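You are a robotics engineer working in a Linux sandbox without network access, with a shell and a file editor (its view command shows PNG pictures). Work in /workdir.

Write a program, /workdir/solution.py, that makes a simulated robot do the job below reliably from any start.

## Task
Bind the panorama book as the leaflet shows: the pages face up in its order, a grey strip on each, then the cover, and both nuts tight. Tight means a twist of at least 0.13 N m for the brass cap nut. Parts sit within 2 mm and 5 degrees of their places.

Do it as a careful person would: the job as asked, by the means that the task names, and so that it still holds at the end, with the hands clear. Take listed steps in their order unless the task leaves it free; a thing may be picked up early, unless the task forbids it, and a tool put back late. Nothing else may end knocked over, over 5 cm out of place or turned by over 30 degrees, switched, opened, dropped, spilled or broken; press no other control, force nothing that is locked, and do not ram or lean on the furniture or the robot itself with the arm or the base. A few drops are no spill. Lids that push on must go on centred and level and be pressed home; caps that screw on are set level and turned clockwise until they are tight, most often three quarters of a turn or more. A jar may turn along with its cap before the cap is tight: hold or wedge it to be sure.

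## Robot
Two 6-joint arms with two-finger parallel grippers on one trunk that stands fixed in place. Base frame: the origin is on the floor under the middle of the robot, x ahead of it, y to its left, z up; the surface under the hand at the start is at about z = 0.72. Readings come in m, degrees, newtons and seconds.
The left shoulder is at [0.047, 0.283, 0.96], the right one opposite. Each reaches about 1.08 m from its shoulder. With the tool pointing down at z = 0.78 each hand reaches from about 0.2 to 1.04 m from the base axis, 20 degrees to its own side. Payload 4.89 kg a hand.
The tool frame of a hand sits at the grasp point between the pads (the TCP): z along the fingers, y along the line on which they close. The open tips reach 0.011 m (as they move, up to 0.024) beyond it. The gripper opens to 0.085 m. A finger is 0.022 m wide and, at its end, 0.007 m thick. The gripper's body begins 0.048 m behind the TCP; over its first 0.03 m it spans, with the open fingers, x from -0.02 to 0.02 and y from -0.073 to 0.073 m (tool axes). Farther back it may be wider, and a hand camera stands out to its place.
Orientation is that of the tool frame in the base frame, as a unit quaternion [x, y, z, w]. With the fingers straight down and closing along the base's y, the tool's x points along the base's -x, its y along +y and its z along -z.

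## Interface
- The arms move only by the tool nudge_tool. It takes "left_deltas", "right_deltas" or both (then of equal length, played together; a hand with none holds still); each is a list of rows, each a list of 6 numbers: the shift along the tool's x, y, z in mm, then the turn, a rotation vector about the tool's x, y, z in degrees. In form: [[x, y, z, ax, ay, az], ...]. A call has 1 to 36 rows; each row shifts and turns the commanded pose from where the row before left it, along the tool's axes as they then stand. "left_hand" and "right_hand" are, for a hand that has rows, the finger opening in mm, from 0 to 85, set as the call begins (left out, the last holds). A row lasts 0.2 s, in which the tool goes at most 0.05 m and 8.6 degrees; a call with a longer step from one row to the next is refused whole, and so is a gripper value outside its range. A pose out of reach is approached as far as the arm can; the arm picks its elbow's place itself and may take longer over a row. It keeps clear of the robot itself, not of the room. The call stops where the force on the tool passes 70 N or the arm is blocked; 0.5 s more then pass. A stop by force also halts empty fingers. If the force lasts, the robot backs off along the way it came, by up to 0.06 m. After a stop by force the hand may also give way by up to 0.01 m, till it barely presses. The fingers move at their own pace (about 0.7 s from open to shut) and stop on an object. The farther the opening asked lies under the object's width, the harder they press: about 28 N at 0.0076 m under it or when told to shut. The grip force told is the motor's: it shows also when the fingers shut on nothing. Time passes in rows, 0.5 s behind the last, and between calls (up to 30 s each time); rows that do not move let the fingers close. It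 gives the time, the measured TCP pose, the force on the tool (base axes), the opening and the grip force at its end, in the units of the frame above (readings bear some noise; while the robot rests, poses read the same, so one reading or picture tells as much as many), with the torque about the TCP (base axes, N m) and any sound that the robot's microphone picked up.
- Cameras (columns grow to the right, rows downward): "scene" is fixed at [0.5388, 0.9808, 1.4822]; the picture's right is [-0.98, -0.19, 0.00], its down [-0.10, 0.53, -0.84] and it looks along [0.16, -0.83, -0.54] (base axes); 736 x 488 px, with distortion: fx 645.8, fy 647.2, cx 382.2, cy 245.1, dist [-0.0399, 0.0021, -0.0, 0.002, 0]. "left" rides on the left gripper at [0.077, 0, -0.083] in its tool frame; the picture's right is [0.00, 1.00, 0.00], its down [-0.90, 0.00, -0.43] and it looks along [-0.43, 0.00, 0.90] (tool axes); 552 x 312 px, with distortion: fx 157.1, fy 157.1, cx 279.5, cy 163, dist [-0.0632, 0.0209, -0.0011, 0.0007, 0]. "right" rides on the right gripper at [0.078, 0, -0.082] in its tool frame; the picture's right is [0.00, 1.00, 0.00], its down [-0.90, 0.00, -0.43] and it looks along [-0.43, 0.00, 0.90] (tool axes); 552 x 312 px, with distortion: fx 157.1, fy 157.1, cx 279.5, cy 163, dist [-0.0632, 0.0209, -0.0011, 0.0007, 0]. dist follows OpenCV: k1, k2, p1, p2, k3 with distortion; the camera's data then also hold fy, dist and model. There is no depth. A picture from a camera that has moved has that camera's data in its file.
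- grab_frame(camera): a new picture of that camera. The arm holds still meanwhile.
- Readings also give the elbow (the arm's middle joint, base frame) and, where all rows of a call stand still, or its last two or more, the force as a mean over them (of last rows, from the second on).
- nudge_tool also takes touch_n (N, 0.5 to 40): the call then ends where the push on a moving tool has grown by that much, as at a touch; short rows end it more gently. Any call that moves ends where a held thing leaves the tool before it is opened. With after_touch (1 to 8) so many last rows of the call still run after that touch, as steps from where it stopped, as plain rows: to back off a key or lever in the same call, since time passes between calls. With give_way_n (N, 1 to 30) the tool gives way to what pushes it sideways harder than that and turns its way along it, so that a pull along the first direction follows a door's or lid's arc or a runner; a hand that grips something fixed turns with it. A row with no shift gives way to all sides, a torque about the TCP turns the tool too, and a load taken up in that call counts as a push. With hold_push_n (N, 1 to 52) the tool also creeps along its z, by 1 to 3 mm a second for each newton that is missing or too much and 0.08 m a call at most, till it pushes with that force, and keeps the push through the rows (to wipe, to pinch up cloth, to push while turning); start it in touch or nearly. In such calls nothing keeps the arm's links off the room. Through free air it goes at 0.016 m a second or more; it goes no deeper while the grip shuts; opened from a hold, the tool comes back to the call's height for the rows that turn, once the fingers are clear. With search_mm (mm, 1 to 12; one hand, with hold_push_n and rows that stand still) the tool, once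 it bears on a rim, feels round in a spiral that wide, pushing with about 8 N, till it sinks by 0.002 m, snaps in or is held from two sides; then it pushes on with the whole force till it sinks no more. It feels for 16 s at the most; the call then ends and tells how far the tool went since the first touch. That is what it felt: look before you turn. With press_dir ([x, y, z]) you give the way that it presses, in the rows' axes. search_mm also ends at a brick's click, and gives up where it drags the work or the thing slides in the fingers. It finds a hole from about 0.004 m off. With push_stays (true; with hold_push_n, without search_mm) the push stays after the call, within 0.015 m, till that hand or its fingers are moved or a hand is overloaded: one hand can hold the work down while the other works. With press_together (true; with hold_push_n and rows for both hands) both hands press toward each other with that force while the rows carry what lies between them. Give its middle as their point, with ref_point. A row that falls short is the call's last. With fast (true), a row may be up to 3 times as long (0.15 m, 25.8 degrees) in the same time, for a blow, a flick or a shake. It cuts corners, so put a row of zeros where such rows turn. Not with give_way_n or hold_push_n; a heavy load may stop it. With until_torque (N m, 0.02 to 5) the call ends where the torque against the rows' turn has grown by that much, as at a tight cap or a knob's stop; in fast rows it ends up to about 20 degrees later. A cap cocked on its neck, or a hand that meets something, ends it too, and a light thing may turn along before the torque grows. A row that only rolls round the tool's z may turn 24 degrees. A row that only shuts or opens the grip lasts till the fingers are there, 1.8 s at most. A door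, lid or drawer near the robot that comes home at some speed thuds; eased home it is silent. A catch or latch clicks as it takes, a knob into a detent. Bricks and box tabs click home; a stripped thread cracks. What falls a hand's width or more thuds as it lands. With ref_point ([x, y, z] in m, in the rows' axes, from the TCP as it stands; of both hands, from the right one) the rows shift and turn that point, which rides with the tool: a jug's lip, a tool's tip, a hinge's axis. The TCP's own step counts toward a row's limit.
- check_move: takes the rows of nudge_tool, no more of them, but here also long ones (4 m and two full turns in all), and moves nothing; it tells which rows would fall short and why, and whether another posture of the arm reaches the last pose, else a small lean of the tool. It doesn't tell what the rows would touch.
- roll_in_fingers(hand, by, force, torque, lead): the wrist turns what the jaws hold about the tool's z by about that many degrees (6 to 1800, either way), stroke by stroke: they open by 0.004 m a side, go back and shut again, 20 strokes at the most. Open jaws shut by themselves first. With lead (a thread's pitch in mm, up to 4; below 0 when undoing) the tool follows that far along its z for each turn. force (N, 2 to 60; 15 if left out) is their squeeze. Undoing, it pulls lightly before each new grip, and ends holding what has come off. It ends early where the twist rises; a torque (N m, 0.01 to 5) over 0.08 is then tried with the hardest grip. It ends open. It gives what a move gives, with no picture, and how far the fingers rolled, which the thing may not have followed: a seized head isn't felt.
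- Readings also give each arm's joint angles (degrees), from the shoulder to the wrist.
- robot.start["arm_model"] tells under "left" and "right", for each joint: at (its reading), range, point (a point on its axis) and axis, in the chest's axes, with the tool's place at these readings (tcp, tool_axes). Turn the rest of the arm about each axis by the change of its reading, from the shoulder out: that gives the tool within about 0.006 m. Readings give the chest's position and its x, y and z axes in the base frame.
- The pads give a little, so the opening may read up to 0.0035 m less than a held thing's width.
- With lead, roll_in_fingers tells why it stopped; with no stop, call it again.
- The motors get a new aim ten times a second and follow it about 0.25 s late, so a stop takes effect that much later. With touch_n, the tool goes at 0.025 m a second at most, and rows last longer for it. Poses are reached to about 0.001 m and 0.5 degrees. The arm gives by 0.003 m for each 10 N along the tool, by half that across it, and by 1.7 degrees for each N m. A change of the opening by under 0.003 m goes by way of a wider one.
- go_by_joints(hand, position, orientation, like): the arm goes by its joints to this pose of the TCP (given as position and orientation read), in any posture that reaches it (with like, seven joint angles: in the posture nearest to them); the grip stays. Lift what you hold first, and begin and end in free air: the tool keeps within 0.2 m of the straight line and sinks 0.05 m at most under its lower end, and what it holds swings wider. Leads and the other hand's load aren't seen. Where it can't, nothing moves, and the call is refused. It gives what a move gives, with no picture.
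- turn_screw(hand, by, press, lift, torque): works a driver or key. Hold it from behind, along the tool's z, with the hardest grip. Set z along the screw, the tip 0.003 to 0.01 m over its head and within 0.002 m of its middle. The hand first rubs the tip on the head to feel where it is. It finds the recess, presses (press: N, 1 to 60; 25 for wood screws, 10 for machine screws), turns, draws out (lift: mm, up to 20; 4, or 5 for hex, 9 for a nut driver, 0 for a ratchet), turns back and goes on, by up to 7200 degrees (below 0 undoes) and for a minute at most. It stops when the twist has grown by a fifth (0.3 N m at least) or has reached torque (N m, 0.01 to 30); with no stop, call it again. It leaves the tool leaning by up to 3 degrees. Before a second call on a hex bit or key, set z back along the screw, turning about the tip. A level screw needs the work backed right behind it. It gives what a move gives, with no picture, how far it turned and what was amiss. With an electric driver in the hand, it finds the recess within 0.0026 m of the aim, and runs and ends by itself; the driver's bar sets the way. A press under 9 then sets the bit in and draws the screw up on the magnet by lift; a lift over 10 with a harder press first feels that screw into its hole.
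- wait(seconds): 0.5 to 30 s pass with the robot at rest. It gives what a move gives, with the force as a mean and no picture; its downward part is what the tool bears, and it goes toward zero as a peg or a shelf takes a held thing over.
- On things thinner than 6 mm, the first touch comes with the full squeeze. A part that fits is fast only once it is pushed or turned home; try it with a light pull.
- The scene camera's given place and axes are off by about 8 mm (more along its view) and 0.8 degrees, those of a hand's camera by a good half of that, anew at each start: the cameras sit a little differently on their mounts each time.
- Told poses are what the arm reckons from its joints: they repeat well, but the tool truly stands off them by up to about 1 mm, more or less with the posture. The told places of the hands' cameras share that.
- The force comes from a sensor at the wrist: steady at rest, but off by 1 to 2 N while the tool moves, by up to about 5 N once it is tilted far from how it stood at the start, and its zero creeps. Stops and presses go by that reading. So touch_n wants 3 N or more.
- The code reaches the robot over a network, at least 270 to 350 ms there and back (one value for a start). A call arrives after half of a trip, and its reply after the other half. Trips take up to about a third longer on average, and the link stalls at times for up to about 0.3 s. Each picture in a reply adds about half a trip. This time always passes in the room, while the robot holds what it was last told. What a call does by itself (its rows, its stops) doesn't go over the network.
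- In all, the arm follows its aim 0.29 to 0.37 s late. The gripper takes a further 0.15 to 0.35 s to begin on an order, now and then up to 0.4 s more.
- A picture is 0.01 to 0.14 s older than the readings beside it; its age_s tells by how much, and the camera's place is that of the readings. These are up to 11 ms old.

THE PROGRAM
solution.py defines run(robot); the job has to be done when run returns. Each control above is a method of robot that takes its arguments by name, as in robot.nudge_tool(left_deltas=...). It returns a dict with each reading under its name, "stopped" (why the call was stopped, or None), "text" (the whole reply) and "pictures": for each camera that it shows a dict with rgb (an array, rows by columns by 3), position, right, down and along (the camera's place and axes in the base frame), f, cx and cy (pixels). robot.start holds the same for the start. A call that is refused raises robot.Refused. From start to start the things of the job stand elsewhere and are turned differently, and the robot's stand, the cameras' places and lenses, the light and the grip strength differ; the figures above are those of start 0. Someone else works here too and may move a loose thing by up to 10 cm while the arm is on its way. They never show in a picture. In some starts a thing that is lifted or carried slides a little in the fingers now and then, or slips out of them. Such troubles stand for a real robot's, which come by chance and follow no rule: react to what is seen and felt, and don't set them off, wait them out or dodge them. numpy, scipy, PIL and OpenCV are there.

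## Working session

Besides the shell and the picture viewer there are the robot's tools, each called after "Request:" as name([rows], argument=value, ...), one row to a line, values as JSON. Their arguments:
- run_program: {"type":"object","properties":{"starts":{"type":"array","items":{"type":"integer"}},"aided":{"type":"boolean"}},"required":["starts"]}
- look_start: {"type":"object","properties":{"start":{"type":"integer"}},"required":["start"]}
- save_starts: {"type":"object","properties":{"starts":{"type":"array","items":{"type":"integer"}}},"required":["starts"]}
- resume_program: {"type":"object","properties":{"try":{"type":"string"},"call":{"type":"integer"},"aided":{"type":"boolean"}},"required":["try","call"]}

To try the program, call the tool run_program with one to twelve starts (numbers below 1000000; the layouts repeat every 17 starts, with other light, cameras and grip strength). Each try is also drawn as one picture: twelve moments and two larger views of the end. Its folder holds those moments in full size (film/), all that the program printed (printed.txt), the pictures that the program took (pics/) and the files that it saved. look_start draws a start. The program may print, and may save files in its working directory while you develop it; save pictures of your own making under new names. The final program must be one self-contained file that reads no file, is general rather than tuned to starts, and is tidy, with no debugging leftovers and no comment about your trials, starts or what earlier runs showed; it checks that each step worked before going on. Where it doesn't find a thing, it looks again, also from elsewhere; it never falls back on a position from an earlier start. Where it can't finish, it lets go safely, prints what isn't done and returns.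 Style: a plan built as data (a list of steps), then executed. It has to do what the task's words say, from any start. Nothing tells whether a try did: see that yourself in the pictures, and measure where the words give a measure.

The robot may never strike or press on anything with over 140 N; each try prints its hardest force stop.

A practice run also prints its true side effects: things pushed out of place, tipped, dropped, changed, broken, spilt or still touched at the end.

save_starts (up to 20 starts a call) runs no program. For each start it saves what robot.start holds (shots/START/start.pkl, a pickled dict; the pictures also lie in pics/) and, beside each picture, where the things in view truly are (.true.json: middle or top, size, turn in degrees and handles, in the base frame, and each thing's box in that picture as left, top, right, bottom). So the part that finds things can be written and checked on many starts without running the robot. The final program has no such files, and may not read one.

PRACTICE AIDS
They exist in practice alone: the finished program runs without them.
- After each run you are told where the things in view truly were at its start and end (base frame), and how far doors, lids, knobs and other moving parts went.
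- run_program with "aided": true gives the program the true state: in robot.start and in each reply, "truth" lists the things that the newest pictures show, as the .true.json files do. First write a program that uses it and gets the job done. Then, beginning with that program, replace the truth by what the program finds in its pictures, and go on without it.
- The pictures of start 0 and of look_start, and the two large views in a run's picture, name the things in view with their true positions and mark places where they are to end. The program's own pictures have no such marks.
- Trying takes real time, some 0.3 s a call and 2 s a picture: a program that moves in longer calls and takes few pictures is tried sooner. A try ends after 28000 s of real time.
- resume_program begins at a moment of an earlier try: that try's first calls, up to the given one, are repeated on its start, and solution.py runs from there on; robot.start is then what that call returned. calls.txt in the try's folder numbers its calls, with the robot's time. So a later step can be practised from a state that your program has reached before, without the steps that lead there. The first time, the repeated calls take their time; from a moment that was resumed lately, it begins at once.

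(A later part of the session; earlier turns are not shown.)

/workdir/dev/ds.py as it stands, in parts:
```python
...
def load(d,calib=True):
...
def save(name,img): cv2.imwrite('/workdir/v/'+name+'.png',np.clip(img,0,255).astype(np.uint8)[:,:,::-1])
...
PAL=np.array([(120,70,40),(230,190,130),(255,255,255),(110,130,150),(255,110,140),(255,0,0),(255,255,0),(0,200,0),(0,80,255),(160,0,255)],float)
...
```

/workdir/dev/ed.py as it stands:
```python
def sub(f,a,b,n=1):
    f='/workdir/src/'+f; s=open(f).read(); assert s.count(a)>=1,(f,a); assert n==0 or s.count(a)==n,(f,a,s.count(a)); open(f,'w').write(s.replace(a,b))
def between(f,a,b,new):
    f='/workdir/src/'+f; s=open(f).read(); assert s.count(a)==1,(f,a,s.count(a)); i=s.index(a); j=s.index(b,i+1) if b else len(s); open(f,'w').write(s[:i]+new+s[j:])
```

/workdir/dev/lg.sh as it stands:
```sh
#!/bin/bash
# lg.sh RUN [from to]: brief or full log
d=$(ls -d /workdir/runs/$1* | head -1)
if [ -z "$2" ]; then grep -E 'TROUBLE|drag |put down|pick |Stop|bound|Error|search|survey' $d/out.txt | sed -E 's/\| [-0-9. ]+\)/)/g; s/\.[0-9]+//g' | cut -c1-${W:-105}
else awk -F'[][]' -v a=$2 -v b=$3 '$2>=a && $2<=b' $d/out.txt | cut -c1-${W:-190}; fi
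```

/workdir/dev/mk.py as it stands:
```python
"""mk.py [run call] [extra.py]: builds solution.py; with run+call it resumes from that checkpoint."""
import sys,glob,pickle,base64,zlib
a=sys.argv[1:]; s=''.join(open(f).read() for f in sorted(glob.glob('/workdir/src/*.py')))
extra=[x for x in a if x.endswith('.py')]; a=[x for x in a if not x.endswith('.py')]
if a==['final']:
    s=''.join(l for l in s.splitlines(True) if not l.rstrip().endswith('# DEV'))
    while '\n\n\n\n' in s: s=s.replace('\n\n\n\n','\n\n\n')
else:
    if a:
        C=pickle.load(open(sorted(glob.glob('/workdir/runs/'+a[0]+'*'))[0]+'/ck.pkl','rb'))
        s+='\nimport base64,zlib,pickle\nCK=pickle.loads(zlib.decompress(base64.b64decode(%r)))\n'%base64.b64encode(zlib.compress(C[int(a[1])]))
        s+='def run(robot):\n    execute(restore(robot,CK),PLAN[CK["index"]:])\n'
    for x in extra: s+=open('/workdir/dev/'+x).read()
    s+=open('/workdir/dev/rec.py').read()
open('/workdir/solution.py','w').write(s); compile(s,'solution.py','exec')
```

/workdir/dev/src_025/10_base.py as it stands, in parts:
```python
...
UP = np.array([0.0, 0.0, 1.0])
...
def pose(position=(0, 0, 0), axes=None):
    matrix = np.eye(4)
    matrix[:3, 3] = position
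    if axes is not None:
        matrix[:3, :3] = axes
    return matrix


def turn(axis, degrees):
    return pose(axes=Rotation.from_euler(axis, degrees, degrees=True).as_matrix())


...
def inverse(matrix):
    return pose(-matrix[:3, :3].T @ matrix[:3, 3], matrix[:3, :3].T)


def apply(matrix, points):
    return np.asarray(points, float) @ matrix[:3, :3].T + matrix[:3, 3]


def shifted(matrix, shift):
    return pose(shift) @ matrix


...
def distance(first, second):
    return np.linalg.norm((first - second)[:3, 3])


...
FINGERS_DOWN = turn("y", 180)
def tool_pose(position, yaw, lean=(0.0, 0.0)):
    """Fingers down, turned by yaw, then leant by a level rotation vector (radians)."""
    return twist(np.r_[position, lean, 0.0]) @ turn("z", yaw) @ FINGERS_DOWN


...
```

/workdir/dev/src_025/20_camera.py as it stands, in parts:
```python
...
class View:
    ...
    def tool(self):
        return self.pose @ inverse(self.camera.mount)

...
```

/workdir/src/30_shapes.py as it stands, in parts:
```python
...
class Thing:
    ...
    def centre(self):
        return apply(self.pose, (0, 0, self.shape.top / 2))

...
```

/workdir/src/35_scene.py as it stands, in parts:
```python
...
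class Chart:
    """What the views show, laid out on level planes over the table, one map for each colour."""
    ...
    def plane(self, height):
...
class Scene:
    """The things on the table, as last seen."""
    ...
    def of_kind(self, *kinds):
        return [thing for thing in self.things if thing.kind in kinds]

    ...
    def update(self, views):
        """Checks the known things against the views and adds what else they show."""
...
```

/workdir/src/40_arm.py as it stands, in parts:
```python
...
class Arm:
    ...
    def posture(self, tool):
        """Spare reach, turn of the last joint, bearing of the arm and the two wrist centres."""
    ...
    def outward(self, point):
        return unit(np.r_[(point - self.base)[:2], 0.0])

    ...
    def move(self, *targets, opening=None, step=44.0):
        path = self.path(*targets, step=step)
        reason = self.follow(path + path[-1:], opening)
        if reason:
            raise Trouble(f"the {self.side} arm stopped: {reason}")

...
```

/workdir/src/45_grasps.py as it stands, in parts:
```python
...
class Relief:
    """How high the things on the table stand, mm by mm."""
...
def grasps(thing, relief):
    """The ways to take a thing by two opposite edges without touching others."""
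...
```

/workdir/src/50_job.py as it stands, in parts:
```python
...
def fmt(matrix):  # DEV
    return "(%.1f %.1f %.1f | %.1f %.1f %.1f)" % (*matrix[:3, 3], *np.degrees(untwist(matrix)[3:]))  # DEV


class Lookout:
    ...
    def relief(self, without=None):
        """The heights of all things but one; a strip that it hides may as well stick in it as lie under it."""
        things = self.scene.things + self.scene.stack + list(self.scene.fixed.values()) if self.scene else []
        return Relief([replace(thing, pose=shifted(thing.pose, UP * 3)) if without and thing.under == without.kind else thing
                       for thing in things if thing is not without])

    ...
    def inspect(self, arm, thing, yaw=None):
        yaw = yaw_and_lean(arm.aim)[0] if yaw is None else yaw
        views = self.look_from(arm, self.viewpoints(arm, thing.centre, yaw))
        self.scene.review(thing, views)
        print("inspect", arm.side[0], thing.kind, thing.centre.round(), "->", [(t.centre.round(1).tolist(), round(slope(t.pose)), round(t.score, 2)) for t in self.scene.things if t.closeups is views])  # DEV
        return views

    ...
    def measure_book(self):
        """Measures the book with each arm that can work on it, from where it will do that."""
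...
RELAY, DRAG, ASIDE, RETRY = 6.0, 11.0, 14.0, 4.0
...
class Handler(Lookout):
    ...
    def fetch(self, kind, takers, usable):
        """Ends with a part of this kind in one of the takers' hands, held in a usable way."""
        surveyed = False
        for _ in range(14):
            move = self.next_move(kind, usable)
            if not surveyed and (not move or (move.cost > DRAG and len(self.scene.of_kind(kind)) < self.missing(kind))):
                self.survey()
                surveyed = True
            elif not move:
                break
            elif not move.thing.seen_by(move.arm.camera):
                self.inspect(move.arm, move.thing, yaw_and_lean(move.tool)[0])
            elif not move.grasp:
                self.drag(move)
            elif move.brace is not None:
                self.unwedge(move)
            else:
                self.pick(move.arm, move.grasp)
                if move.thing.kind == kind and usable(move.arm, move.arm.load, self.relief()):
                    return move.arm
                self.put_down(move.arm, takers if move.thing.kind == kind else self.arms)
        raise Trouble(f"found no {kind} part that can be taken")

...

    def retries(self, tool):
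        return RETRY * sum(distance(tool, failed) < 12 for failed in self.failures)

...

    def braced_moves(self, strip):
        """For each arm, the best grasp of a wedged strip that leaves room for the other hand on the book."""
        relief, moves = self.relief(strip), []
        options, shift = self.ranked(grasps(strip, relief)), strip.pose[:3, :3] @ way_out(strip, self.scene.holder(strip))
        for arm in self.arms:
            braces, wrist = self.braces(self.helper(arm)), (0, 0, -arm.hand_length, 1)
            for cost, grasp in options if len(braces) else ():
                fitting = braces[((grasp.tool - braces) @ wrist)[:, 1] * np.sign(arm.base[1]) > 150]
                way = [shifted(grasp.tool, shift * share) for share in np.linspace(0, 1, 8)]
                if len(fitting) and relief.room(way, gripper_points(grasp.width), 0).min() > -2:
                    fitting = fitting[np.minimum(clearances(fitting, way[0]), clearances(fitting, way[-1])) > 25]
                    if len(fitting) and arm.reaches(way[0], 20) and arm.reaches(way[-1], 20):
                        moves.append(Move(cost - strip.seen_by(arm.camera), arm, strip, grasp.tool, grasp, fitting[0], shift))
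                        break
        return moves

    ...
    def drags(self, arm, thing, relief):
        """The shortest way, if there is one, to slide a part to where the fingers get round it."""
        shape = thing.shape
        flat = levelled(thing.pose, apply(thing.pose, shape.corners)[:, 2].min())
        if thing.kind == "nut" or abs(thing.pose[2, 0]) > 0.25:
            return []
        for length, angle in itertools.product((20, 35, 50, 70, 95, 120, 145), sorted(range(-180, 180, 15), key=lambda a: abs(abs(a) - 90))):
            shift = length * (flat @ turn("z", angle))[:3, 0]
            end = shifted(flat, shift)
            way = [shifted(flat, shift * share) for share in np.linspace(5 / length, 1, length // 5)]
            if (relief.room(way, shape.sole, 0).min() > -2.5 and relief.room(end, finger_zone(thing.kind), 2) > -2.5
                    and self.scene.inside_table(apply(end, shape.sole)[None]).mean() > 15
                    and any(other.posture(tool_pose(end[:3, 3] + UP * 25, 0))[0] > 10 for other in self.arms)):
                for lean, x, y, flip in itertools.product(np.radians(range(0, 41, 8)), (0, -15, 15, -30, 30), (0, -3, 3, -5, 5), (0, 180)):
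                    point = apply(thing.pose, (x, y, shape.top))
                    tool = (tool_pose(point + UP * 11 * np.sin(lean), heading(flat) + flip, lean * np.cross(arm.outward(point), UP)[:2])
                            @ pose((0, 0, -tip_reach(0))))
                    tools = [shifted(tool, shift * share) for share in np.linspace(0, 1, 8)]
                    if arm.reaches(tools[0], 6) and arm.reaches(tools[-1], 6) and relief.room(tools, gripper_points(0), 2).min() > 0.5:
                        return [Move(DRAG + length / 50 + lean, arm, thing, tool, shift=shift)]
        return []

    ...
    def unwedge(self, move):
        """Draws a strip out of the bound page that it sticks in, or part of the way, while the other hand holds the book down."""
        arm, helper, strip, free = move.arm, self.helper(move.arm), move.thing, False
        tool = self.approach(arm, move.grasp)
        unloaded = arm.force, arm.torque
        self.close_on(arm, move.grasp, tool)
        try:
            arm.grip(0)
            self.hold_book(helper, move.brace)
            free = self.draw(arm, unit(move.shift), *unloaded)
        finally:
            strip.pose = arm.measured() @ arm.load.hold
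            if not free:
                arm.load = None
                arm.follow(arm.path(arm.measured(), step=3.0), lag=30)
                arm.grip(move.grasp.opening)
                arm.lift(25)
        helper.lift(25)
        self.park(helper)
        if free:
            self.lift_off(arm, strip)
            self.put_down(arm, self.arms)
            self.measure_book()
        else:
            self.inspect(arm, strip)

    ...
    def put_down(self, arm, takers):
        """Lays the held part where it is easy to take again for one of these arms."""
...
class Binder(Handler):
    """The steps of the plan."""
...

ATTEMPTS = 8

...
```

```bash
cd /workdir/dev; cat > t32.py <<'E'
from ds import *
s,c=5,(1007,-69)
V,cams,T,_=load(s); sv=[v for h in V for v in V[h] if v.tag=='survey']
sc=Scene(sv); sc.update(sv); t=min(sc.of_kind('strip'),key=lambda t:np.linalg.norm(t.centre[:2]-c))
class R: start=pickle.load(open('/workdir/shots/0/start.pkl','rb'))
job=Binder(R); job.scene=sc
print([(x.kind,x.centre.round().tolist()) for x in sc.things if np.linalg.norm(x.centre-t.centre)<230], fmt(sc.fixed['leaflet'].pose))
for name,rel in (('all',job.relief(t)),('none',Relief([]))):
  G=grasps(t,rel)
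  for a in job.arms:
    print(name,a.side,a.base)
    for g in sorted(G,key=lambda g:-a.posture(g.tool)[0])[:3]: print('   ',np.round(a.posture(g.tool)[:2]),'%.1f'%g.cost,fmt(inverse(t.pose)@g.tool@FINGERS_DOWN))
a=job.arms[0]; rel=job.relief(t)
for x in (-60,-30,0,30,60):
  p=apply(t.pose,(x,0,3.5)); print(x,p.round(),[[int(a.posture(tool_pose(p+UP*11*np.sin(l),80,l*np.cross(a.outward(p),UP)[:2])@pose((0,0,-24)))[0]) for l in np.radians((0,16,24,32,40))] for a in job.arms])
ch=Chart(sv); im=np.einsum('khw,kc->hwc',ch.plane(725)[:len(PAL)],PAL).astype(np.uint8); save('a',cv2.resize(im,None,fx=2,fy=2)[::-1,::-1])
E
python3 t32.py
```

```text
[('purple', [804.0, 34.0, 738.0]), ('red', [914.0, 91.0, 738.0]), ('strip', [1006.0, -68.0, 722.0]), ('strip', [797.0, -159.0, 734.0]), ('nut', [940.0, -271.0, 726.0]), ('nut', [864.0, -71.0, 726.0]), ('rest', [804.0, 35.0, 728.0])] (1056.3 -168.6 720.0 | 0.0 0.0 -90.0)
all right [  59.8 -420.   959.8]
    [-13.  77.] 7.4 (-71.1 0.0 26.7 | -0.0 -24.0 -0.0)
    [ -13. -103.] 7.4 (-71.1 0.0 26.7 | -37.4 -0.0 176.1)
    [-13.  77.] 7.4 (-71.1 0.0 26.7 | -0.0 -24.0 -0.0)
all left [ 59.8 420.  959.8]
    [-99.  98.] 8.5 (60.0 2.1 25.8 | -5.0 -0.0 0.0)
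    [-99. -82.] 8.5 (60.0 2.1 25.8 | 0.0 7.9 179.8)
    [-99.  98.] 9.7 (60.0 2.1 25.7 | -5.0 -0.0 0.0)
none right [  59.8 -420.   959.8]
    [-13.  77.] 7.4 (-71.1 0.0 26.7 | -0.0 -24.0 -0.0)
    [ -13. -103.] 7.4 (-71.1 0.0 26.7 | -37.4 -0.0 176.1)
    [-13.  77.] 7.4 (-71.1 0.0 26.7 | -0.0 -24.0 -0.0)
none left [ 59.8 420.  959.8]
    [-97.  92.] 7.4 (71.1 0.0 26.7 | 0.0 24.0 -0.0)
    [-97. -88.] 7.4 (71.1 0.0 26.7 | 37.4 0.0 176.1)
    [-97.  92.] 7.4 (71.1 0.0 26.7 | 0.0 24.0 -0.0)
-60 [ 997. -128.  724.] [[-55, 14, 44, 70, 89], [-160, -89, -59, -34, -15]]
-30 [1001.  -98.  724.] [[-69, 1, 31, 56, 75], [-149, -79, -49, -23, -4]]
0 [1006.  -68.  724.] [[-83, -13, 16, 41, 61], [-139, -69, -38, -13, 5]]
30 [1010.  -39.  724.] [[-98, -28, 1, 26, 46], [-130, -59, -29, -4, 14]]
60 [1015.   -9.  724.] [[-114, -43, -13, 11, 30], [-121, -51, -21, 3, 23]]
```

View /workdir/v/a.png

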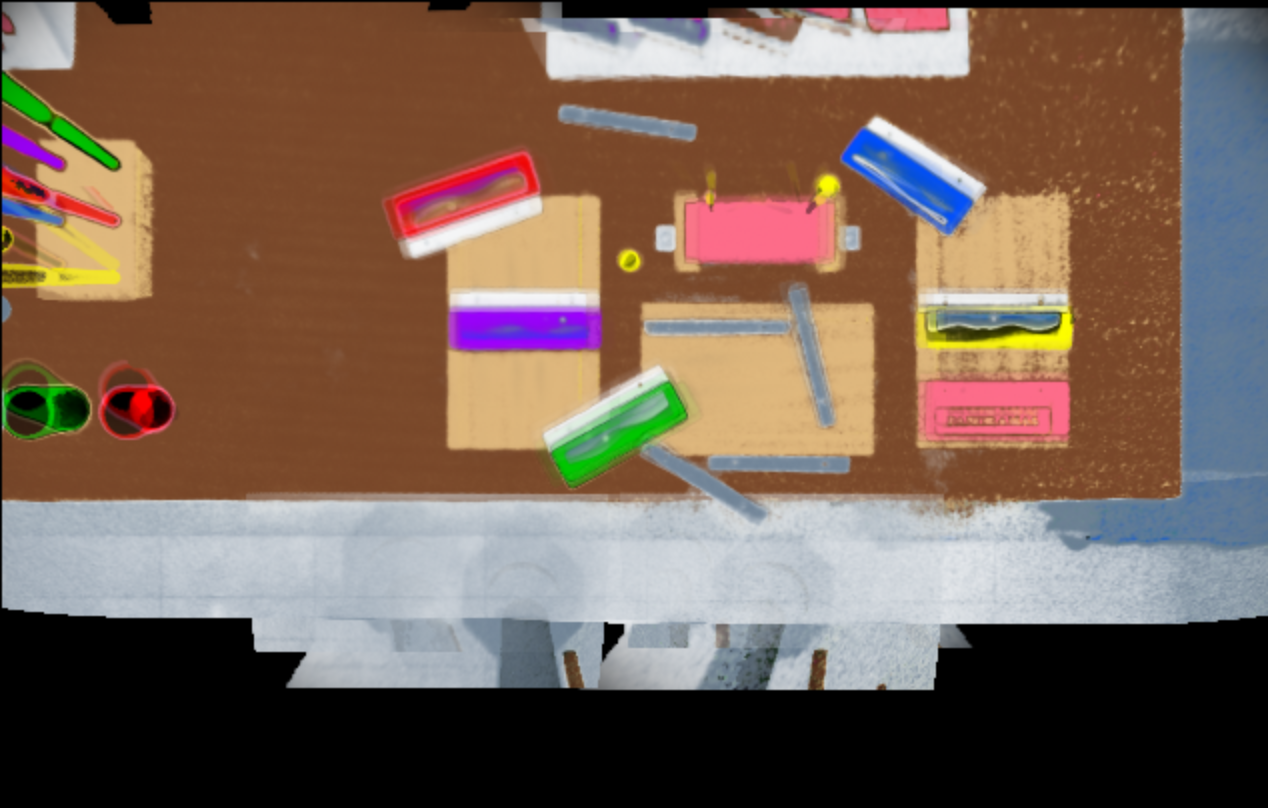

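```bash
cd /workdir/dev; python3 - <<'E'
from ed import *
sub('50_job.py','''            way = [shifted(flat, shift * share) for share in np.linspace(5 / length, 1, length // 5)]
''','''            way = [shifted(flat, shift * share) for share in np.linspace(5 / length, 1, length // 5)]
            takes = [end @ pose((2.5 * pitch, 0, 25)) @ turn("y", pitch) @ FINGERS_DOWN for pitch in (0, -14, 14)]
''')
sub('50_job.py','''any(other.posture(tool_pose(end[:3, 3] + UP * 25, 0))[0] > 10 for other in self.arms)''','''any(other.posture(take)[0] > 15 for other in self.arms for take in takes)''')
E
python3 t17.py 5; ./lg.sh 019_start40 382 400 | cut -c1-170;  ./lg.sh 019_start40 285 292 | cut -c1-170; python3 rl.py calls 019_start40 288 292
```

```text
5 34s 17 redL0 PUT[740. 165. 720.] redR1w38 strR0 yelR0 strR0 greR0 strR4w4 PUT[ 748. -154.  736.] strR0 bluR0 DRAG[ 643. -221.  722.][-20.   0.   0.] strR0 purR0 DRAG[ 950. -109.  722.][-57. -40.   0.] strR2 covR0 Tr32 nutR0 Tr55 nutR1
[382] survey [('pur', 660, 29, 0.9), ('cov', 625, -265, 1.2), ('str', 621, -100, 0.7), ('nut', 900, -1, 0.8), ('nut', 931, 54, 0.9), ('nut', 815, -97, 0.5), ('res', 733, 
[382]   moves [('str', -99, 'r', 'd', 10.8), ('str', -99, 'l', 'd', 11.1)]
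[387] inspect r strip [ 622. -101.  722.] -> [([621.8, -101.1, 721.8], 0, 0.82)]
[387]   moves [('str', -101, 'r', 'd', 9.8), ('str', -101, 'l', 'd', 11.1)]
[387] drag strip right (621.8 -101.1 720.0 | 0.0 0.0 90.9) [-20.  -0.   0.] (0.0 3.0 27.5 | 0.0 -0.0 0.0)
[389]     home [[-0.5, 0.1, 13.2]]
[391]     home [[0.8, 0.5, 0.5]]
[392]   touch True (-1.4 -0.4 0.4 | -0.2 -0.0 0.1)
[393]   dragged (-1.0 18.5 0.7 | 0.3 -0.2 0.1) [3.1 0.  6.5] None
[398] inspect r strip [ 602. -101.  722.] -> [([608.3, -101.2, 721.8], 0, 0.85)]
[398]   moves [('str', -101, 'r', 'g', -0.8), ('str', -101, 'l', 'g', 0.8)]
[398] pick strip right (608.3 -101.2 720.0 | 0.0 0.0 91.4) 0.85 cost 0.8 w 16/22 True (5.0 0.0 24.3 | 0.0 -0.0 0.0)
[400]   last look (0.4 0.2 0.0 | 0.0 0.0 -0.0) 1.00 0.78
[286]     held (0.5 0.1 -0.7 | -0.0 -0.9 -0.1) (1.1 0.1 -1.6 | 1.5 -1.5 -0.1) met 34 33 0.77
[286]     home [[-0.7, 0.3, -0.3], [-1.2, 0.3, -0.2]]
[288]     held (0.5 0.2 -0.7 | -0.2 -0.7 -0.2) (1.4 0.1 -1.9 | -0.2 -1.4 -0.2) met 33 33 0.80
[288]     home [[-1.4, 1.2, -0.1], [-1.8, 1.2, 0.1]]
[290]     held (0.5 0.2 -0.9 | -0.2 -0.7 -0.2) (1.1 0.1 -2.0 | -0.8 -1.4 -0.2) met 33 34 0.81
[290]     home [[-1.4, 1.2, -0.3], [-1.9, 1.2, -0.2]]
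[291] TROUBLE the left arm stopped: fell short
[292] put down strip (705.3 -48.6 737.0 | 0.0 0.0 0.7) roll -6 raised 0.0
288 look left
289 nudge l 2 [-0.9  2.8  0.1  2.2  0.  -0.6] {} t577.0 [859.2 -51.3 806.7] w15.9 g14 [0.1, 1.1, -0.7] 
290 look left
291 nudge l 2 [-0.9  2.8 -0.1  2.2  0.  -0.6] {} t578.8 [858.3 -50.7 805.8] w15.9 g14 [0.4, 0.6, -1.3] 
292 nudge l 6 [ -1.1  -7.6 -29.7   0.    0.    0. ] {} t581.0 [852.4 -47.9 836.2] w15.9 g14 [0.6, 0.9, -1.2] 
```

```bash
cd /workdir/dev; python3 - <<'E'
from ed import *
between('50_job.py','    def retries(','    def braced_moves(','''    def retries(self, tool, radius=12):
        return RETRY * sum(distance(tool, failed) < radius for failed in self.failures)

    def ranked(self, options):
        """The grasps with their costs, the cheapest first. Failures count most against the very spot."""
        costs = [grasp.cost + self.retries(grasp.tool) + self.retries(grasp.tool, 100) / 2 for grasp in options]
        return sorted(zip(costs, options), key=lambda pair: pair[0])

''')
sub('50_job.py','''                    return move.arm
''','''                    self.failures.clear()
                    return move.arm
''')
sub('50_job.py','ATTEMPTS = 8','ATTEMPTS = 10')
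sub('50_job.py','''            self.put_down(arm, self.arms)
            self.measure_book()
        else:
            self.inspect(arm, strip)''','''            self.put_down(arm, self.arms)
            self.measure_book()
        else:
            self.inspect(arm, strip)''')
E
python3 t17.py 0 8 | cut -c1-300; python3 mk.py; cp -r ../src src_027
```

```text
0 19s 14 redR1 strR0 yelR0 strR0 greL1w56 strL0 bluR1w56 strR0 purL3w56 strL1w16 covR0 Tr22l16 nutR0 Tr60 nutR0 PUT[700. -29. 728.] nutR0
8 23s 15 redL1w56 strR0 yelR0 strL0 greL5 strR0 bluR0 strL4 purR1w56 strR0 covR0 Tr22l17 nutR2 PUT[ 905. -135.  720.] nutR0 Tr60 nutL2 PUT[726.  -7. 728.] nutR0
```

Request:
run_program(starts=[51,58,45,47,49,36,39,57,59,44,48,50], aided=true)

```text
start 51: the program ran to its end; ended at 1615 s after 514 calls; force stops 0; side effects: none; picture: runs/027_start51/film.png
truly, at the start (base frame, m): red album page middle [0.666, -0.019, 0.74], turned 8.0 degrees; spacer strip middle [0.666, 0.055, 0.728], turned -18.0 degrees; yellow album page middle [0.768, -0.318, 0.74], turned -91.0 degrees; spacer strip middle [0.94, 0.146, 0.729], turned -92.0 degrees; green album page middle [0.912, 0.135, 0.734], turned 49.0 degrees; spacer strip middle [0.679, -0.068, 0.739], turned -1.0 degrees; blue album page middle [0.903, -0.306, 0.733], turned 75.0 degrees; spacer strip middle [0.589, 0.082, 0.722], turned 78.0 degrees; purple album page middle [0.724, 0.275, 0.732], turned -174.0 degrees; spacer strip middle [0.733, -0.116, 0.739], turned -124.0 degrees; front album cover middle [0.665, -0.355, 0.737], turned 79.0 degrees; brass cap nut middle [0.92, -0.115, 0.726], turned -41.0 degrees; brass cap nut middle [0.898, -0.004, 0.726], turned 76.0 degrees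; page rest middle [0.755, 0.185, 0.728], turned -90.0 degrees; cover rest middle [0.768, -0.318, 0.728], turned -91.0 degrees; strip rest middle [0.679, -0.068, 0.728], turned -1.0 degrees
truly, at the end (base frame, m): red album page middle [0.84, -0.05, 0.744], turned -90.0 degrees; spacer strip middle [0.666, 0.055, 0.728], turned -18.0 degrees; yellow album page middle [0.839, -0.05, 0.749], turned -90.0 degrees; spacer strip middle [0.86, -0.05, 0.758], turned 90.0 degrees; green album page middle [0.897, -0.03, 0.745], turned -144.0 degrees; blue album page middle [0.903, -0.306, 0.733], turned 75.0 degrees; spacer strip middle [0.86, -0.05, 0.75], turned 90.0 degrees; purple album page middle [0.724, 0.275, 0.732], turned -174.0 degrees; spacer strip middle [0.733, -0.116, 0.739], turned -124.0 degrees; front album cover middle [0.665, -0.355, 0.737], turned 79.0 degrees; brass cap nut middle [0.92, -0.115, 0.726], turned -41.0 degrees; brass cap nut middle [0.898, -0.004, 0.726], turned 76.0 degrees
done: thread strip; thread blue; thread strip; thread purple; thread strip; thread cover; screw 0; screw 1; tighten 1; tighten 0; tighten 1; withdraw
 real 2616 cpu 242

start 58: the program ran to its end; ended at 1168 s after 564 calls; force stops 0; side effects: none; picture: runs/027_start58/film.png
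truly, at the start (base frame, m): red album page middle [0.925, 0.17, 0.723], turned 62.0 degrees; spacer strip middle [0.59, 0.211, 0.722], turned -91.0 degrees; yellow album page middle [0.717, -0.084, 0.74], turned -14.0 degrees; spacer strip middle [0.655, 0.097, 0.736], turned -36.0 degrees; green album page middle [0.67, 0.24, 0.74], turned -90.0 degrees; spacer strip middle [0.713, -0.121, 0.73], turned 1.0 degrees; blue album page middle [0.907, -0.31, 0.736], turned -13.0 degrees; spacer strip middle [0.714, 0.026, 0.736], turned 47.0 degrees; purple album page middle [0.81, 0.163, 0.738], turned -89.0 degrees; spacer strip middle [0.932, -0.132, 0.722], turned -108.0 degrees; front album cover middle [0.631, -0.246, 0.736], turned -87.0 degrees; brass cap nut middle [0.952, 0.123, 0.726], turned 119.0 degrees; brass cap nut middle [0.899, 0.04, 0.726], turned 149.0 degrees; cover rest middle [0.761, -0.246, 0.728], turned -89.0 degrees; page rest middle [0.758, 0.24, 0.728], turned -90.0 degrees
truly, at the end (base frame, m): red album page middle [0.84, 0.0, 0.744], turned -91.0 degrees; yellow album page middle [0.84, 0.001, 0.749], turned -91.0 degrees; green album page middle [0.841, 0.0, 0.755], turned -90.0 degrees; spacer strip middle [0.787, -0.011, 0.722], turned -84.0 degrees; blue album page middle [0.84, -0.001, 0.76], turned -91.0 degrees; purple album page middle [0.841, 0.0, 0.766], turned -90.0 degrees; front album cover middle [0.631, -0.246, 0.736], turned -87.0 degrees; brass cap nut middle [0.952, 0.123, 0.726], turned 119.0 degrees; brass cap nut middle [0.899, 0.04, 0.726], turned 149.0 degrees

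[564] Stopped: the fingers came down on something. Not done: thread strip; thread cover; screw 0; screw 1; tighten 1; tighten 0; tighten 1; withdraw
 real 1245 cpu 150

start 45: the program ran to its end; ended at 1260 s after 557 calls; force stops 0; side effects: none; picture: runs/027_start45/film.png
truly, at the start (base frame, m): red album page middle [0.944, 0.204, 0.725], turned -1.0 degrees; spacer strip middle [0.624, 0.128, 0.739], turned 71.0 degrees; yellow album page middle [0.779, -0.26, 0.739], turned -128.0 degrees; spacer strip middle [0.935, 0.134, 0.722], turned -122.0 degrees; green album page middle [0.728, -0.023, 0.739], turned 95.0 degrees; spacer strip middle [0.677, -0.174, 0.722], turned -5.0 degrees; blue album page middle [0.941, -0.25, 0.723], turned -72.0 degrees; spacer strip middle [0.962, 0.043, 0.722], turned 91.0 degrees; purple album page middle [0.765, 0.217, 0.74], turned -100.0 degrees; spacer strip middle [0.704, -0.081, 0.739], turned -1.0 degrees; front album cover middle [0.628, -0.379, 0.739], turned 98.0 degrees; brass cap nut middle [0.803, 0.062, 0.726], turned 170.0 degrees; brass cap nut middle [0.805, -0.179, 0.726], turned 121.0 degrees; page rest middle [0.734, 0.203, 0.728], turned -81.0 degrees; cover rest middle [0.729, -0.307, 0.728], turned -85.0 degrees; strip rest middle [0.692, -0.051, 0.728], turned -5.0 degrees
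truly, at the end (base frame, m): red album page middle [0.839, -0.05, 0.744], turned -90.0 degrees; yellow album page middle [0.84, -0.05, 0.749], turned -90.0 degrees; green album page middle [0.839, -0.05, 0.755], turned -90.0 degrees; blue album page middle [0.839, -0.05, 0.76], turned -90.0 degrees; spacer strip middle [0.86, -0.05, 0.766], turned 90.0 degrees; purple album page middle [0.84, -0.049, 0.766], turned -90.0 degrees; front album cover middle [0.84, -0.049, 0.77], turned -90.0 degrees; brass cap nut middle [0.86, -0.095, 0.778], turned -5.0 degrees; brass cap nut middle [0.86, -0.005, 0.778], turned 30.0 degrees
unt asked; the commanded pose is now the measured one
[556] == step withdraw
[557] TROUBLE the right arm stopped: fell short
[557] The book is bound.
 real 1613 cpu 132

start 47: the program ran to its end; ended at 1649 s after 725 calls; force stops 0; side effects: none; picture: runs/027_start47/film.png
truly, at the start (base frame, m): red album page middle [0.68, -0.016, 0.742], turned 60.0 degrees; spacer strip middle [0.64, 0.024, 0.737], turned 167.0 degrees; yellow album page middle [0.697, -0.165, 0.74], turned -169.0 degrees; spacer strip middle [0.631, -0.062, 0.738], turned 33.0 degrees; green album page middle [0.872, 0.093, 0.737], turned -18.0 degrees; spacer strip middle [0.92, 0.004, 0.728], turned 106.0 degrees; blue album page middle [0.871, -0.244, 0.732], turned -95.0 degrees; spacer strip middle [0.679, -0.12, 0.739], turned 3.0 degrees; purple album page middle [0.698, 0.214, 0.737], turned -149.0 degrees; spacer strip middle [0.718, -0.445, 0.73], turned -137.0 degrees; front album cover middle [0.656, -0.319, 0.737], turned 21.0 degrees; brass cap nut middle [0.995, 0.124, 0.726], turned 89.0 degrees; brass cap nut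 middle [0.941, -0.113, 0.726], turned 12.0 degrees; page rest middle [0.755, 0.185, 0.728], turned -90.0 degrees; cover rest middle [0.748, -0.339, 0.728], turned -72.0 degrees; strip rest middle [0.678, -0.073, 0.728], turned 2.0 degrees
truly, at the end (base frame, m): red album page middle [0.84, -0.049, 0.744], turned -90.0 degrees; yellow album page middle [0.841, -0.049, 0.749], turned -90.0 degrees; spacer strip middle [0.631, -0.061, 0.738], turned 33.0 degrees; green album page middle [0.84, -0.05, 0.755], turned -91.0 degrees; blue album page middle [0.84, -0.05, 0.76], turned -90.0 degrees; purple album page middle [0.84, -0.05, 0.766], turned -90.0 degrees; front album cover middle [0.656, -0.319, 0.737], turned 21.0 degrees; brass cap nut middle [0.995, 0.124, 0.726], turned 89.0 degrees; brass cap nut middle [0.941, -0.113, 0.726], turned 12.0 degrees
25] Stopped: found no strip part that can be taken. Not done: thread strip; thread cover; screw 0; screw 1; tighten 1; tighten 0; tighten 1; withdraw
 real 1788 cpu 182

start 49: the program ran to its end; ended at 1338 s after 445 calls; force stops 0; side effects: wa strip is still touched; picture: runs/027_start49/film.png
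truly, at the start (base frame, m): red album page middle [0.698, -0.014, 0.74], turned -158.0 degrees; spacer strip middle [0.678, 0.084, 0.722], turned 173.0 degrees; yellow album page middle [0.741, -0.294, 0.74], turned -93.0 degrees; spacer strip middle [0.924, -0.032, 0.723], turned 99.0 degrees; green album page middle [0.934, 0.063, 0.723], turned -103.0 degrees; spacer strip middle [0.844, 0.175, 0.737], turned -95.0 degrees; blue album page middle [0.866, -0.252, 0.739], turned 59.0 degrees; spacer strip middle [0.697, -0.093, 0.739], turned -3.0 degrees; purple album page middle [0.649, 0.196, 0.74], turned 90.0 degrees; spacer strip middle [0.679, -0.153, 0.739], turned -13.0 degrees; front album cover middle [0.653, -0.29, 0.739], turned -93.0 degrees; brass cap nut middle [0.953, -0.221, 0.726], turned 81.0 degrees; brass cap nut middle [0.887, 0.082, 0.726], turned 25.0 degrees; page rest middle [0.75, 0.21, 0.728], turned -89.0 degrees; cover rest middle [0.741, -0.294, 0.728], turned -93.0 degrees; strip rest middle [0.7, -0.046, 0.728], turned -3.0 degrees
truly, at the end (base frame, m): red album page middle [0.84, -0.05, 0.744], turned -90.0 degrees; spacer strip middle [0.561, 0.6, 0.999], turned 180.0 degrees; yellow album page middle [0.84, -0.05, 0.749], turned -90.0 degrees; spacer strip middle [0.86, -0.05, 0.755], turned 90.0 degrees; green album page middle [0.839, -0.051, 0.755], turned -89.0 degrees; blue album page middle [0.839, -0.05, 0.76], turned -90.0 degrees; spacer strip middle [0.859, -0.05, 0.75], turned 90.0 degrees; purple album page middle [0.84, -0.05, 0.766], turned -90.0 degrees; front album cover middle [0.653, -0.29, 0.739], turned -93.0 degrees; brass cap nut middle [0.953, -0.221, 0.726], turned 81.0 degrees; brass cap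 nut middle [0.885, 0.082, 0.726], turned 24.0 degrees; red clip cup middle [0.67, 0.56, 0.741], turned -90.0 degrees; green clip cup middle [0.67, 0.645, 0.741], turned -90.0 degrees; pen ring middle [0.67, 0.75, 0.728], turned -78.0 degrees; orange felt pen middle [0.8, 0.624, 0.795], turned -90.0 degrees; yellow felt pen middle [0.8, 0.576, 0.795], turned -90.0 degrees
opped: there is no room to lay the strip part down. Not done: thread strip; thread cover; screw 0; screw 1; tighten 1; tighten 0; tighten 1; withdraw
 real 2306 cpu 107

start 36: the program ran to its end; ended at 1177 s after 537 calls; force stops 0; side effects: none; picture: runs/027_start36/film.png
truly, at the start (base frame, m): red album page middle [0.877, 0.312, 0.74], turned 2.0 degrees; spacer strip middle [0.694, 0.055, 0.739], turned -3.0 degrees; yellow album page middle [0.677, -0.109, 0.742], turned -23.0 degrees; spacer strip middle [0.691, 0.008, 0.739], turned -3.0 degrees; green album page middle [0.661, 0.27, 0.74], turned -96.0 degrees; spacer strip middle [0.907, 0.163, 0.722], turned 94.0 degrees; blue album page middle [0.884, -0.307, 0.74], turned 76.0 degrees; spacer strip middle [0.685, -0.084, 0.739], turned -8.0 degrees; purple album page middle [0.748, 0.261, 0.74], turned -96.0 degrees; spacer strip middle [0.917, -0.016, 0.722], turned 76.0 degrees; front album cover middle [0.697, -0.283, 0.735], turned 176.0 degrees; brass cap nut middle [0.861, 0.132, 0.726], turned -73.0 degrees; brass cap nut middle [0.935, 0.108, 0.726], turned 54.0 degrees; cover rest middle [0.771, -0.287, 0.728], turned -108.0 degrees; strip rest middle [0.688, -0.039, 0.728], turned -3.0 degrees; page rest middle [0.748, 0.261, 0.728], turned -96.0 degrees
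truly, at the end (base frame, m): red album page middle [0.841, 0.0, 0.744], turned -90.0 degrees; yellow album page middle [0.841, 0.0, 0.749], turned -90.0 degrees; spacer strip middle [0.691, 0.008, 0.739], turned -3.0 degrees; green album page middle [0.804, 0.062, 0.744], turned -91.0 degrees; spacer strip middle [0.907, 0.163, 0.722], turned 94.0 degrees; blue album page middle [0.884, -0.307, 0.74], turned 76.0 degrees; spacer strip middle [0.685, -0.084, 0.739], turned -8.0 degrees; purple album page middle [0.748, 0.261, 0.74], turned -96.0 degrees; spacer strip middle [0.86, 0.0, 0.75], turned 89.0 degrees; front album cover middle [0.697, -0.283, 0.735], turned 176.0 degrees; brass cap nut middle [0.861, 0.132, 0.726], turned -73.0 degrees; brass cap nut middle [0.935, 0.108, 0.726], turned 54.0 degrees; yellow felt pen middle [0.8, 0.626, 0.795], turned -90.0 degrees; red felt pen middle [0.85, 0.626, 0.795], turned -90.0 degrees; blue felt pen middle [0.85, 0.674, 0.795], turned -90.0 degrees
reen; thread strip; thread blue; thread strip; thread purple; thread strip; thread cover; screw 0; screw 1; tighten 1; tighten 0; tighten 1; withdraw
 real 1040 cpu 131

start 39: the program ran to its end; ended at 2124 s after 934 calls; force stops 0; side effects: none; picture: runs/027_start39/film.png
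truly, at the start (base frame, m): red album page middle [0.915, 0.092, 0.74], turned 109.0 degrees; spacer strip middle [1.007, -0.069, 0.722], turned 80.0 degrees; yellow album page middle [0.805, -0.435, 0.74], turned -90.0 degrees; spacer strip middle [0.663, -0.222, 0.722], turned 89.0 degrees; green album page middle [0.703, -0.057, 0.74], turned -61.0 degrees; spacer strip middle [0.645, -0.148, 0.726], turned -122.0 degrees; blue album page middle [0.95, -0.356, 0.735], turned -127.0 degrees; spacer strip middle [0.769, -0.252, 0.736], turned 15.0 degrees; purple album page middle [0.805, 0.035, 0.74], turned -90.0 degrees; spacer strip middle [0.797, -0.159, 0.735], turned 90.0 degrees; front album cover middle [0.717, -0.435, 0.739], turned -90.0 degrees; brass cap nut middle [0.866, -0.072, 0.726], turned -148.0 degrees; brass cap nut middle [0.939, -0.27, 0.726], turned 51.0 degrees; cover rest middle [0.805, -0.435, 0.728], turned -90.0 degrees; strip rest middle [0.748, -0.2, 0.728], turned 0.0 degrees; page rest middle [0.805, 0.035, 0.728], turned -90.0 degrees
truly, at the end (base frame, m): red album page middle [0.889, -0.2, 0.744], turned -90.0 degrees; yellow album page middle [0.89, -0.2, 0.749], turned -90.0 degrees; green album page middle [0.89, -0.2, 0.755], turned -90.0 degrees; blue album page middle [0.89, -0.2, 0.76], turned -90.0 degrees; purple album page middle [0.89, -0.2, 0.766], turned -90.0 degrees; spacer strip middle [0.797, -0.16, 0.736], turned 90.0 degrees; front album cover middle [0.717, -0.435, 0.739], turned -90.0 degrees; brass cap nut middle [0.866, -0.072, 0.726], turned -148.0 degrees; brass cap nut middle [0.939, -0.27, 0.726], turned 51.0 degrees; pen ring middle [0.72, 0.6, 0.728], turned -78.0 degrees; green clip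 cup middle [0.72, 0.495, 0.741], turned -90.0 degrees; red clip cup middle [0.72, 0.41, 0.741], turned -90.0 degrees; orange felt pen middle [0.85, 0.474, 0.795], turned -90.0 degrees
 has moved
[934] Stopped: the strip part has moved. Not done: thread strip; thread cover; screw 0; screw 1; tighten 1; tighten 0; tighten 1; withdraw
 real 1817 cpu 303

start 57: the program ran to its end; ended at 1151 s after 536 calls; force stops 0; side effects: none; picture: runs/027_start57/film.png
truly, at the start (base frame, m): red album page middle [0.867, 0.28, 0.734], turned -92.0 degrees; spacer strip middle [0.66, 0.144, 0.738], turned -140.0 degrees; yellow album page middle [0.733, -0.282, 0.74], turned -91.0 degrees; spacer strip middle [0.867, 0.111, 0.726], turned -14.0 degrees; green album page middle [0.693, 0.272, 0.735], turned 180.0 degrees; spacer strip middle [0.621, -0.1, 0.722], turned 91.0 degrees; blue album page middle [0.809, -0.332, 0.739], turned -90.0 degrees; spacer strip middle [0.781, -0.056, 0.728], turned 91.0 degrees; purple album page middle [0.66, 0.029, 0.739], turned 176.0 degrees; spacer strip middle [0.705, -0.147, 0.739], turned 1.0 degrees; front album cover middle [0.623, -0.264, 0.739], turned -65.0 degrees; brass cap nut middle [0.933, 0.053, 0.726], turned -52.0 degrees; brass cap nut middle [0.902, -0.003, 0.726], turned 28.0 degrees; cover rest middle [0.733, -0.282, 0.728], turned -91.0 degrees; strip rest middle [0.704, -0.053, 0.728], turned 1.0 degrees; page rest middle [0.737, 0.199, 0.728], turned -85.0 degrees
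truly, at the end (base frame, m): red album page middle [0.839, -0.049, 0.744], turned -90.0 degrees; yellow album page middle [0.84, -0.05, 0.749], turned -90.0 degrees; green album page middle [0.84, -0.05, 0.755], turned -90.0 degrees; blue album page middle [0.839, -0.049, 0.76], turned -91.0 degrees; spacer strip middle [0.783, -0.056, 0.727], turned 91.0 degrees; purple album page middle [0.84, -0.049, 0.766], turned -90.0 degrees; front album cover middle [0.623, -0.264, 0.739], turned -65.0 degrees; brass cap nut middle [0.933, 0.053, 0.726], turned -52.0 degrees; brass cap nut middle [0.902, -0.003, 0.726], turned 28.0 degrees

[536] Stopped: the fingers came down on something. Not done: thread strip; thread cover; screw 0; screw 1; tighten 1; tighten 0; tighten 1; withdraw
 real 1088 cpu 141

start 59: the program ran to its end; ended at 1288 s after 579 calls; force stops 0; side effects: none; picture: runs/027_start59/film.png
truly, at the start (base frame, m): red album page middle [0.707, 0.144, 0.742], turned -7.0 degrees; spacer strip middle [0.817, 0.264, 0.737], turned -120.0 degrees; yellow album page middle [0.777, -0.334, 0.74], turned -81.0 degrees; spacer strip middle [0.682, 0.016, 0.736], turned -8.0 degrees; green album page middle [0.911, 0.148, 0.723], turned -90.0 degrees; spacer strip middle [0.667, 0.149, 0.735], turned 167.0 degrees; blue album page middle [0.863, -0.263, 0.74], turned 116.0 degrees; spacer strip middle [0.711, -0.096, 0.739], turned 3.0 degrees; purple album page middle [0.698, -0.07, 0.742], turned -32.0 degrees; spacer strip middle [0.913, -0.06, 0.722], turned -99.0 degrees; front album cover middle [0.681, -0.298, 0.739], turned 93.0 degrees; brass cap nut middle [0.992, -0.072, 0.726], turned 90.0 degrees; brass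 cap nut middle [0.985, 0.002, 0.726], turned 15.0 degrees; page rest middle [0.751, 0.193, 0.728], turned -88.0 degrees; strip rest middle [0.708, -0.049, 0.728], turned 3.0 degrees; back album cover middle [0.84, -0.05, 0.757], turned -90.0 degrees
truly, at the end (base frame, m): red album page middle [0.839, -0.051, 0.744], turned -90.0 degrees; yellow album page middle [0.84, -0.051, 0.749], turned -89.0 degrees; green album page middle [0.839, -0.051, 0.755], turned -90.0 degrees; blue album page middle [0.84, -0.051, 0.76], turned -89.0 degrees; purple album page middle [0.84, -0.05, 0.766], turned -89.0 degrees; front album cover middle [0.84, -0.05, 0.77], turned -90.0 degrees; brass cap nut middle [0.86, -0.006, 0.778], turned 145.0 degrees; brass cap nut middle [0.86, -0.096, 0.778], turned 133.0 degrees; red clip cup middle [0.67, 0.56, 0.741], turned -90.0 degrees; green clip cup middle [0.67, 0.645, 0.741], turned -90.0 degrees; pen ring middle [0.67, 0.75, 0.728], turned -78.0 degrees; orange felt pen middle [0.8, 0.624, 0.795], turned -90.0 degrees; yellow felt pen middle [0.8, 0.576, 0.795], turned -90.0 degrees; blue felt pen middle [0.85, 0.624, 0.795], turned -90.0 degrees; red felt pen middle [0.85, 0.576, 0.795], turned -90.0 degrees; pen block middle [0.85, 0.6, 0.738], turned -90.0 degrees
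n row 3 (right hand): the torque grew by the amount asked; the commanded pose is now the measured one
[578] == step withdraw
[579] The book is bound.
 real 1541 cpu 117

start 44: the program ran to its end; ended at 1309 s after 577 calls; force stops 0; side effects: none; picture: runs/027_start44/film.png
truly, at the start (base frame, m): red album page middle [0.94, 0.088, 0.723], turned 78.0 degrees; spacer strip middle [0.802, 0.194, 0.739], turned 46.0 degrees; yellow album page middle [0.942, -0.256, 0.723], turned -77.0 degrees; spacer strip middle [0.685, -0.114, 0.735], turned 25.0 degrees; green album page middle [0.651, 0.031, 0.739], turned 133.0 degrees; spacer strip middle [0.698, -0.05, 0.739], turned 0.0 degrees; blue album page middle [0.797, -0.278, 0.738], turned 34.0 degrees; spacer strip middle [0.652, -0.099, 0.738], turned -163.0 degrees; purple album page middle [0.668, 0.222, 0.737], turned -137.0 degrees; spacer strip middle [0.752, -0.237, 0.741], turned -48.0 degrees; front album cover middle [0.647, -0.297, 0.739], turned 90.0 degrees; brass cap nut middle [0.801, -0.147, 0.726], turned -162.0 degrees; brass cap nut middle [0.942, -0.083, 0.726], turned 110.0 degrees; page rest middle [0.726, 0.201, 0.728], turned -93.0 degrees; strip rest middle [0.698, -0.05, 0.728], turned 0.0 degrees; cover rest middle [0.757, -0.302, 0.728], turned -91.0 degrees
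truly, at the end (base frame, m): red album page middle [0.839, -0.05, 0.744], turned -90.0 degrees; yellow album page middle [0.84, -0.05, 0.749], turned -90.0 degrees; green album page middle [0.839, -0.049, 0.755], turned -90.0 degrees; blue album page middle [0.839, -0.049, 0.76], turned -90.0 degrees; purple album page middle [0.84, -0.05, 0.766], turned -90.0 degrees; front album cover middle [0.84, -0.049, 0.77], turned -90.0 degrees; brass cap nut middle [0.86, -0.005, 0.778], turned 38.0 degrees; brass cap nut middle [0.86, -0.095, 0.778], turned 68.0 degrees; red clip cup middle [0.67, 0.56, 0.741], turned -90.0 degrees; green clip cup middle [0.67, 0.645, 0.741], turned -90.0 degrees; pen ring middle [0.67, 0.75, 0.728], turned -78.0 degrees; orange felt pen middle [0.8, 0.624, 0.795], turned -90.0 degrees; yellow felt pen middle [0.8, 0.576, 0.795], turned -90.0 degrees; blue felt pen middle [0.85, 0.624, 0.795], turned -90.0 degrees; red felt pen middle [0.85, 0.576, 0.795], turned -90.0 degrees; pen block middle [0.85, 0.6, 0.738], turned -90.0 degrees
n row 3 (right hand): the torque grew by the amount asked; the commanded pose is now the measured one
[576] == step withdraw
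[577] The book is bound.
 real 1540 cpu 110

start 48: the program ran to its end; ended at 690 s after 320 calls; force stops 0; side effects: wa page blue is still touched; picture: runs/027_start48/film.png
truly, at the start (base frame, m): red album page middle [0.736, 0.235, 0.734], turned 176.0 degrees; spacer strip middle [0.549, 0.218, 0.722], turned 90.0 degrees; yellow album page middle [0.716, -0.261, 0.74], turned -90.0 degrees; spacer strip middle [0.674, 0.278, 0.736], turned -162.0 degrees; green album page middle [0.696, 0.043, 0.739], turned 71.0 degrees; spacer strip middle [0.695, -0.126, 0.727], turned 169.0 degrees; blue album page middle [0.882, -0.259, 0.732], turned 113.0 degrees; spacer strip middle [0.628, 0.19, 0.738], turned -144.0 degrees; purple album page middle [0.873, 0.169, 0.723], turned 85.0 degrees; spacer strip middle [0.6, -0.129, 0.728], turned 57.0 degrees; front album cover middle [0.628, -0.261, 0.739], turned -90.0 degrees; brass cap nut middle [0.851, 0.033, 0.726], turned 172.0 degrees; brass cap nut middle [0.83, -0.13, 0.726], turned -20.0 degrees; page rest middle [0.705, 0.235, 0.728], turned -90.0 degrees; yellow felt pen middle [0.75, 0.626, 0.795], turned -90.0 degrees; red felt pen middle [0.8, 0.626, 0.795], turned -90.0 degrees
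truly, at the end (base frame, m): red album page middle [0.789, -0.001, 0.744], turned -90.0 degrees; spacer strip middle [0.549, 0.218, 0.722], turned 90.0 degrees; yellow album page middle [0.79, -0.001, 0.749], turned -90.0 degrees; spacer strip middle [0.81, -0.001, 0.756], turned -90.0 degrees; green album page middle [0.79, 0.0, 0.755], turned -90.0 degrees; spacer strip middle [0.695, -0.127, 0.727], turned 170.0 degrees; blue album page middle [0.472, -0.6, 1.022], turned 1.0 degrees; purple album page middle [0.873, 0.169, 0.723], turned 85.0 degrees; spacer strip middle [0.81, -0.001, 0.75], turned 90.0 degrees; front album cover middle [0.628, -0.261, 0.739], turned -90.0 degrees; brass cap nut middle [0.851, 0.033, 0.726], turned 172.0 degrees; brass cap nut middle [0.756, -0.242, 0.734], turned -101.0 degrees; red clip cup middle [0.62, 0.61, 0.741], turned -90.0 degrees; green clip cup middle [0.62, 0.695, 0.741], turned -90.0 degrees; yellow felt pen middle [0.75, 0.626, 0.795], turned -90.0 degrees; orange felt pen middle [0.75, 0.674, 0.795], turned -90.0 degrees
art down. Not done: thread blue; thread strip; thread purple; thread strip; thread cover; screw 0; screw 1; tighten 1; tighten 0; tighten 1; withdraw
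 real 735 cpu 101

start 50: the program ran to its end; ended at 573 s after 220 calls; force stops 0; side effects: none; picture: runs/027_start50/film.png
truly, at the start (base frame, m): red album page middle [0.901, 0.32, 0.74], turned 49.0 degrees; spacer strip middle [0.606, 0.157, 0.722], turned -92.0 degrees; yellow album page middle [0.677, -0.159, 0.741], turned 92.0 degrees; spacer strip middle [0.951, 0.055, 0.722], turned -117.0 degrees; green album page middle [0.75, 0.286, 0.737], turned 62.0 degrees; spacer strip middle [0.698, 0.0, 0.739], turned 0.0 degrees; blue album page middle [0.886, -0.322, 0.731], turned -160.0 degrees; spacer strip middle [0.67, -0.167, 0.738], turned -121.0 degrees; purple album page middle [0.719, 0.071, 0.74], turned -160.0 degrees; spacer strip middle [0.848, -0.155, 0.736], turned 105.0 degrees; front album cover middle [0.93, -0.156, 0.722], turned 86.0 degrees; brass cap nut middle [0.966, -0.003, 0.726], turned 115.0 degrees; brass cap nut middle [0.936, -0.248, 0.726], turned -42.0 degrees; strip rest middle [0.698, 0.0, 0.728], turned 0.0 degrees; cover rest middle [0.755, -0.235, 0.728], turned -90.0 degrees; page rest middle [0.792, 0.296, 0.728], turned -106.0 degrees
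truly, at the end (base frame, m): red album page middle [0.85, 0.03, 0.769], turned -65.0 degrees; spacer strip middle [0.606, 0.157, 0.722], turned -92.0 degrees; yellow album page middle [0.677, -0.159, 0.741], turned 92.0 degrees; spacer strip middle [0.932, 0.06, 0.722], turned -117.0 degrees; green album page middle [0.751, 0.286, 0.737], turned 62.0 degrees; spacer strip middle [0.698, 0.0, 0.739], turned 0.0 degrees; blue album page middle [0.886, -0.322, 0.731], turned -160.0 degrees; spacer strip middle [0.67, -0.167, 0.738], turned -122.0 degrees; purple album page middle [0.698, 0.074, 0.74], turned 0.0 degrees; spacer strip middle [0.848, -0.155, 0.736], turned 105.0 degrees; front album cover middle [0.93, -0.156, 0.722], turned 86.0 degrees; brass cap nut middle [0.966, -0.003, 0.726], turned 115.0 degrees; brass cap nut middle [0.936, -0.248, 0.726], turned -42.0 degrees; red clip cup middle [0.67, 0.61, 0.741], turned -90.0 degrees; green clip cup middle [0.67, 0.695, 0.741], turned -90.0 degrees; yellow felt pen middle [0.8, 0.626, 0.795], turned -90.0 degrees
reen; thread strip; thread blue; thread strip; thread purple; thread strip; thread cover; screw 0; screw 1; tighten 1; tighten 0; tighten 1; withdraw
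 real 563 cpu 81
```

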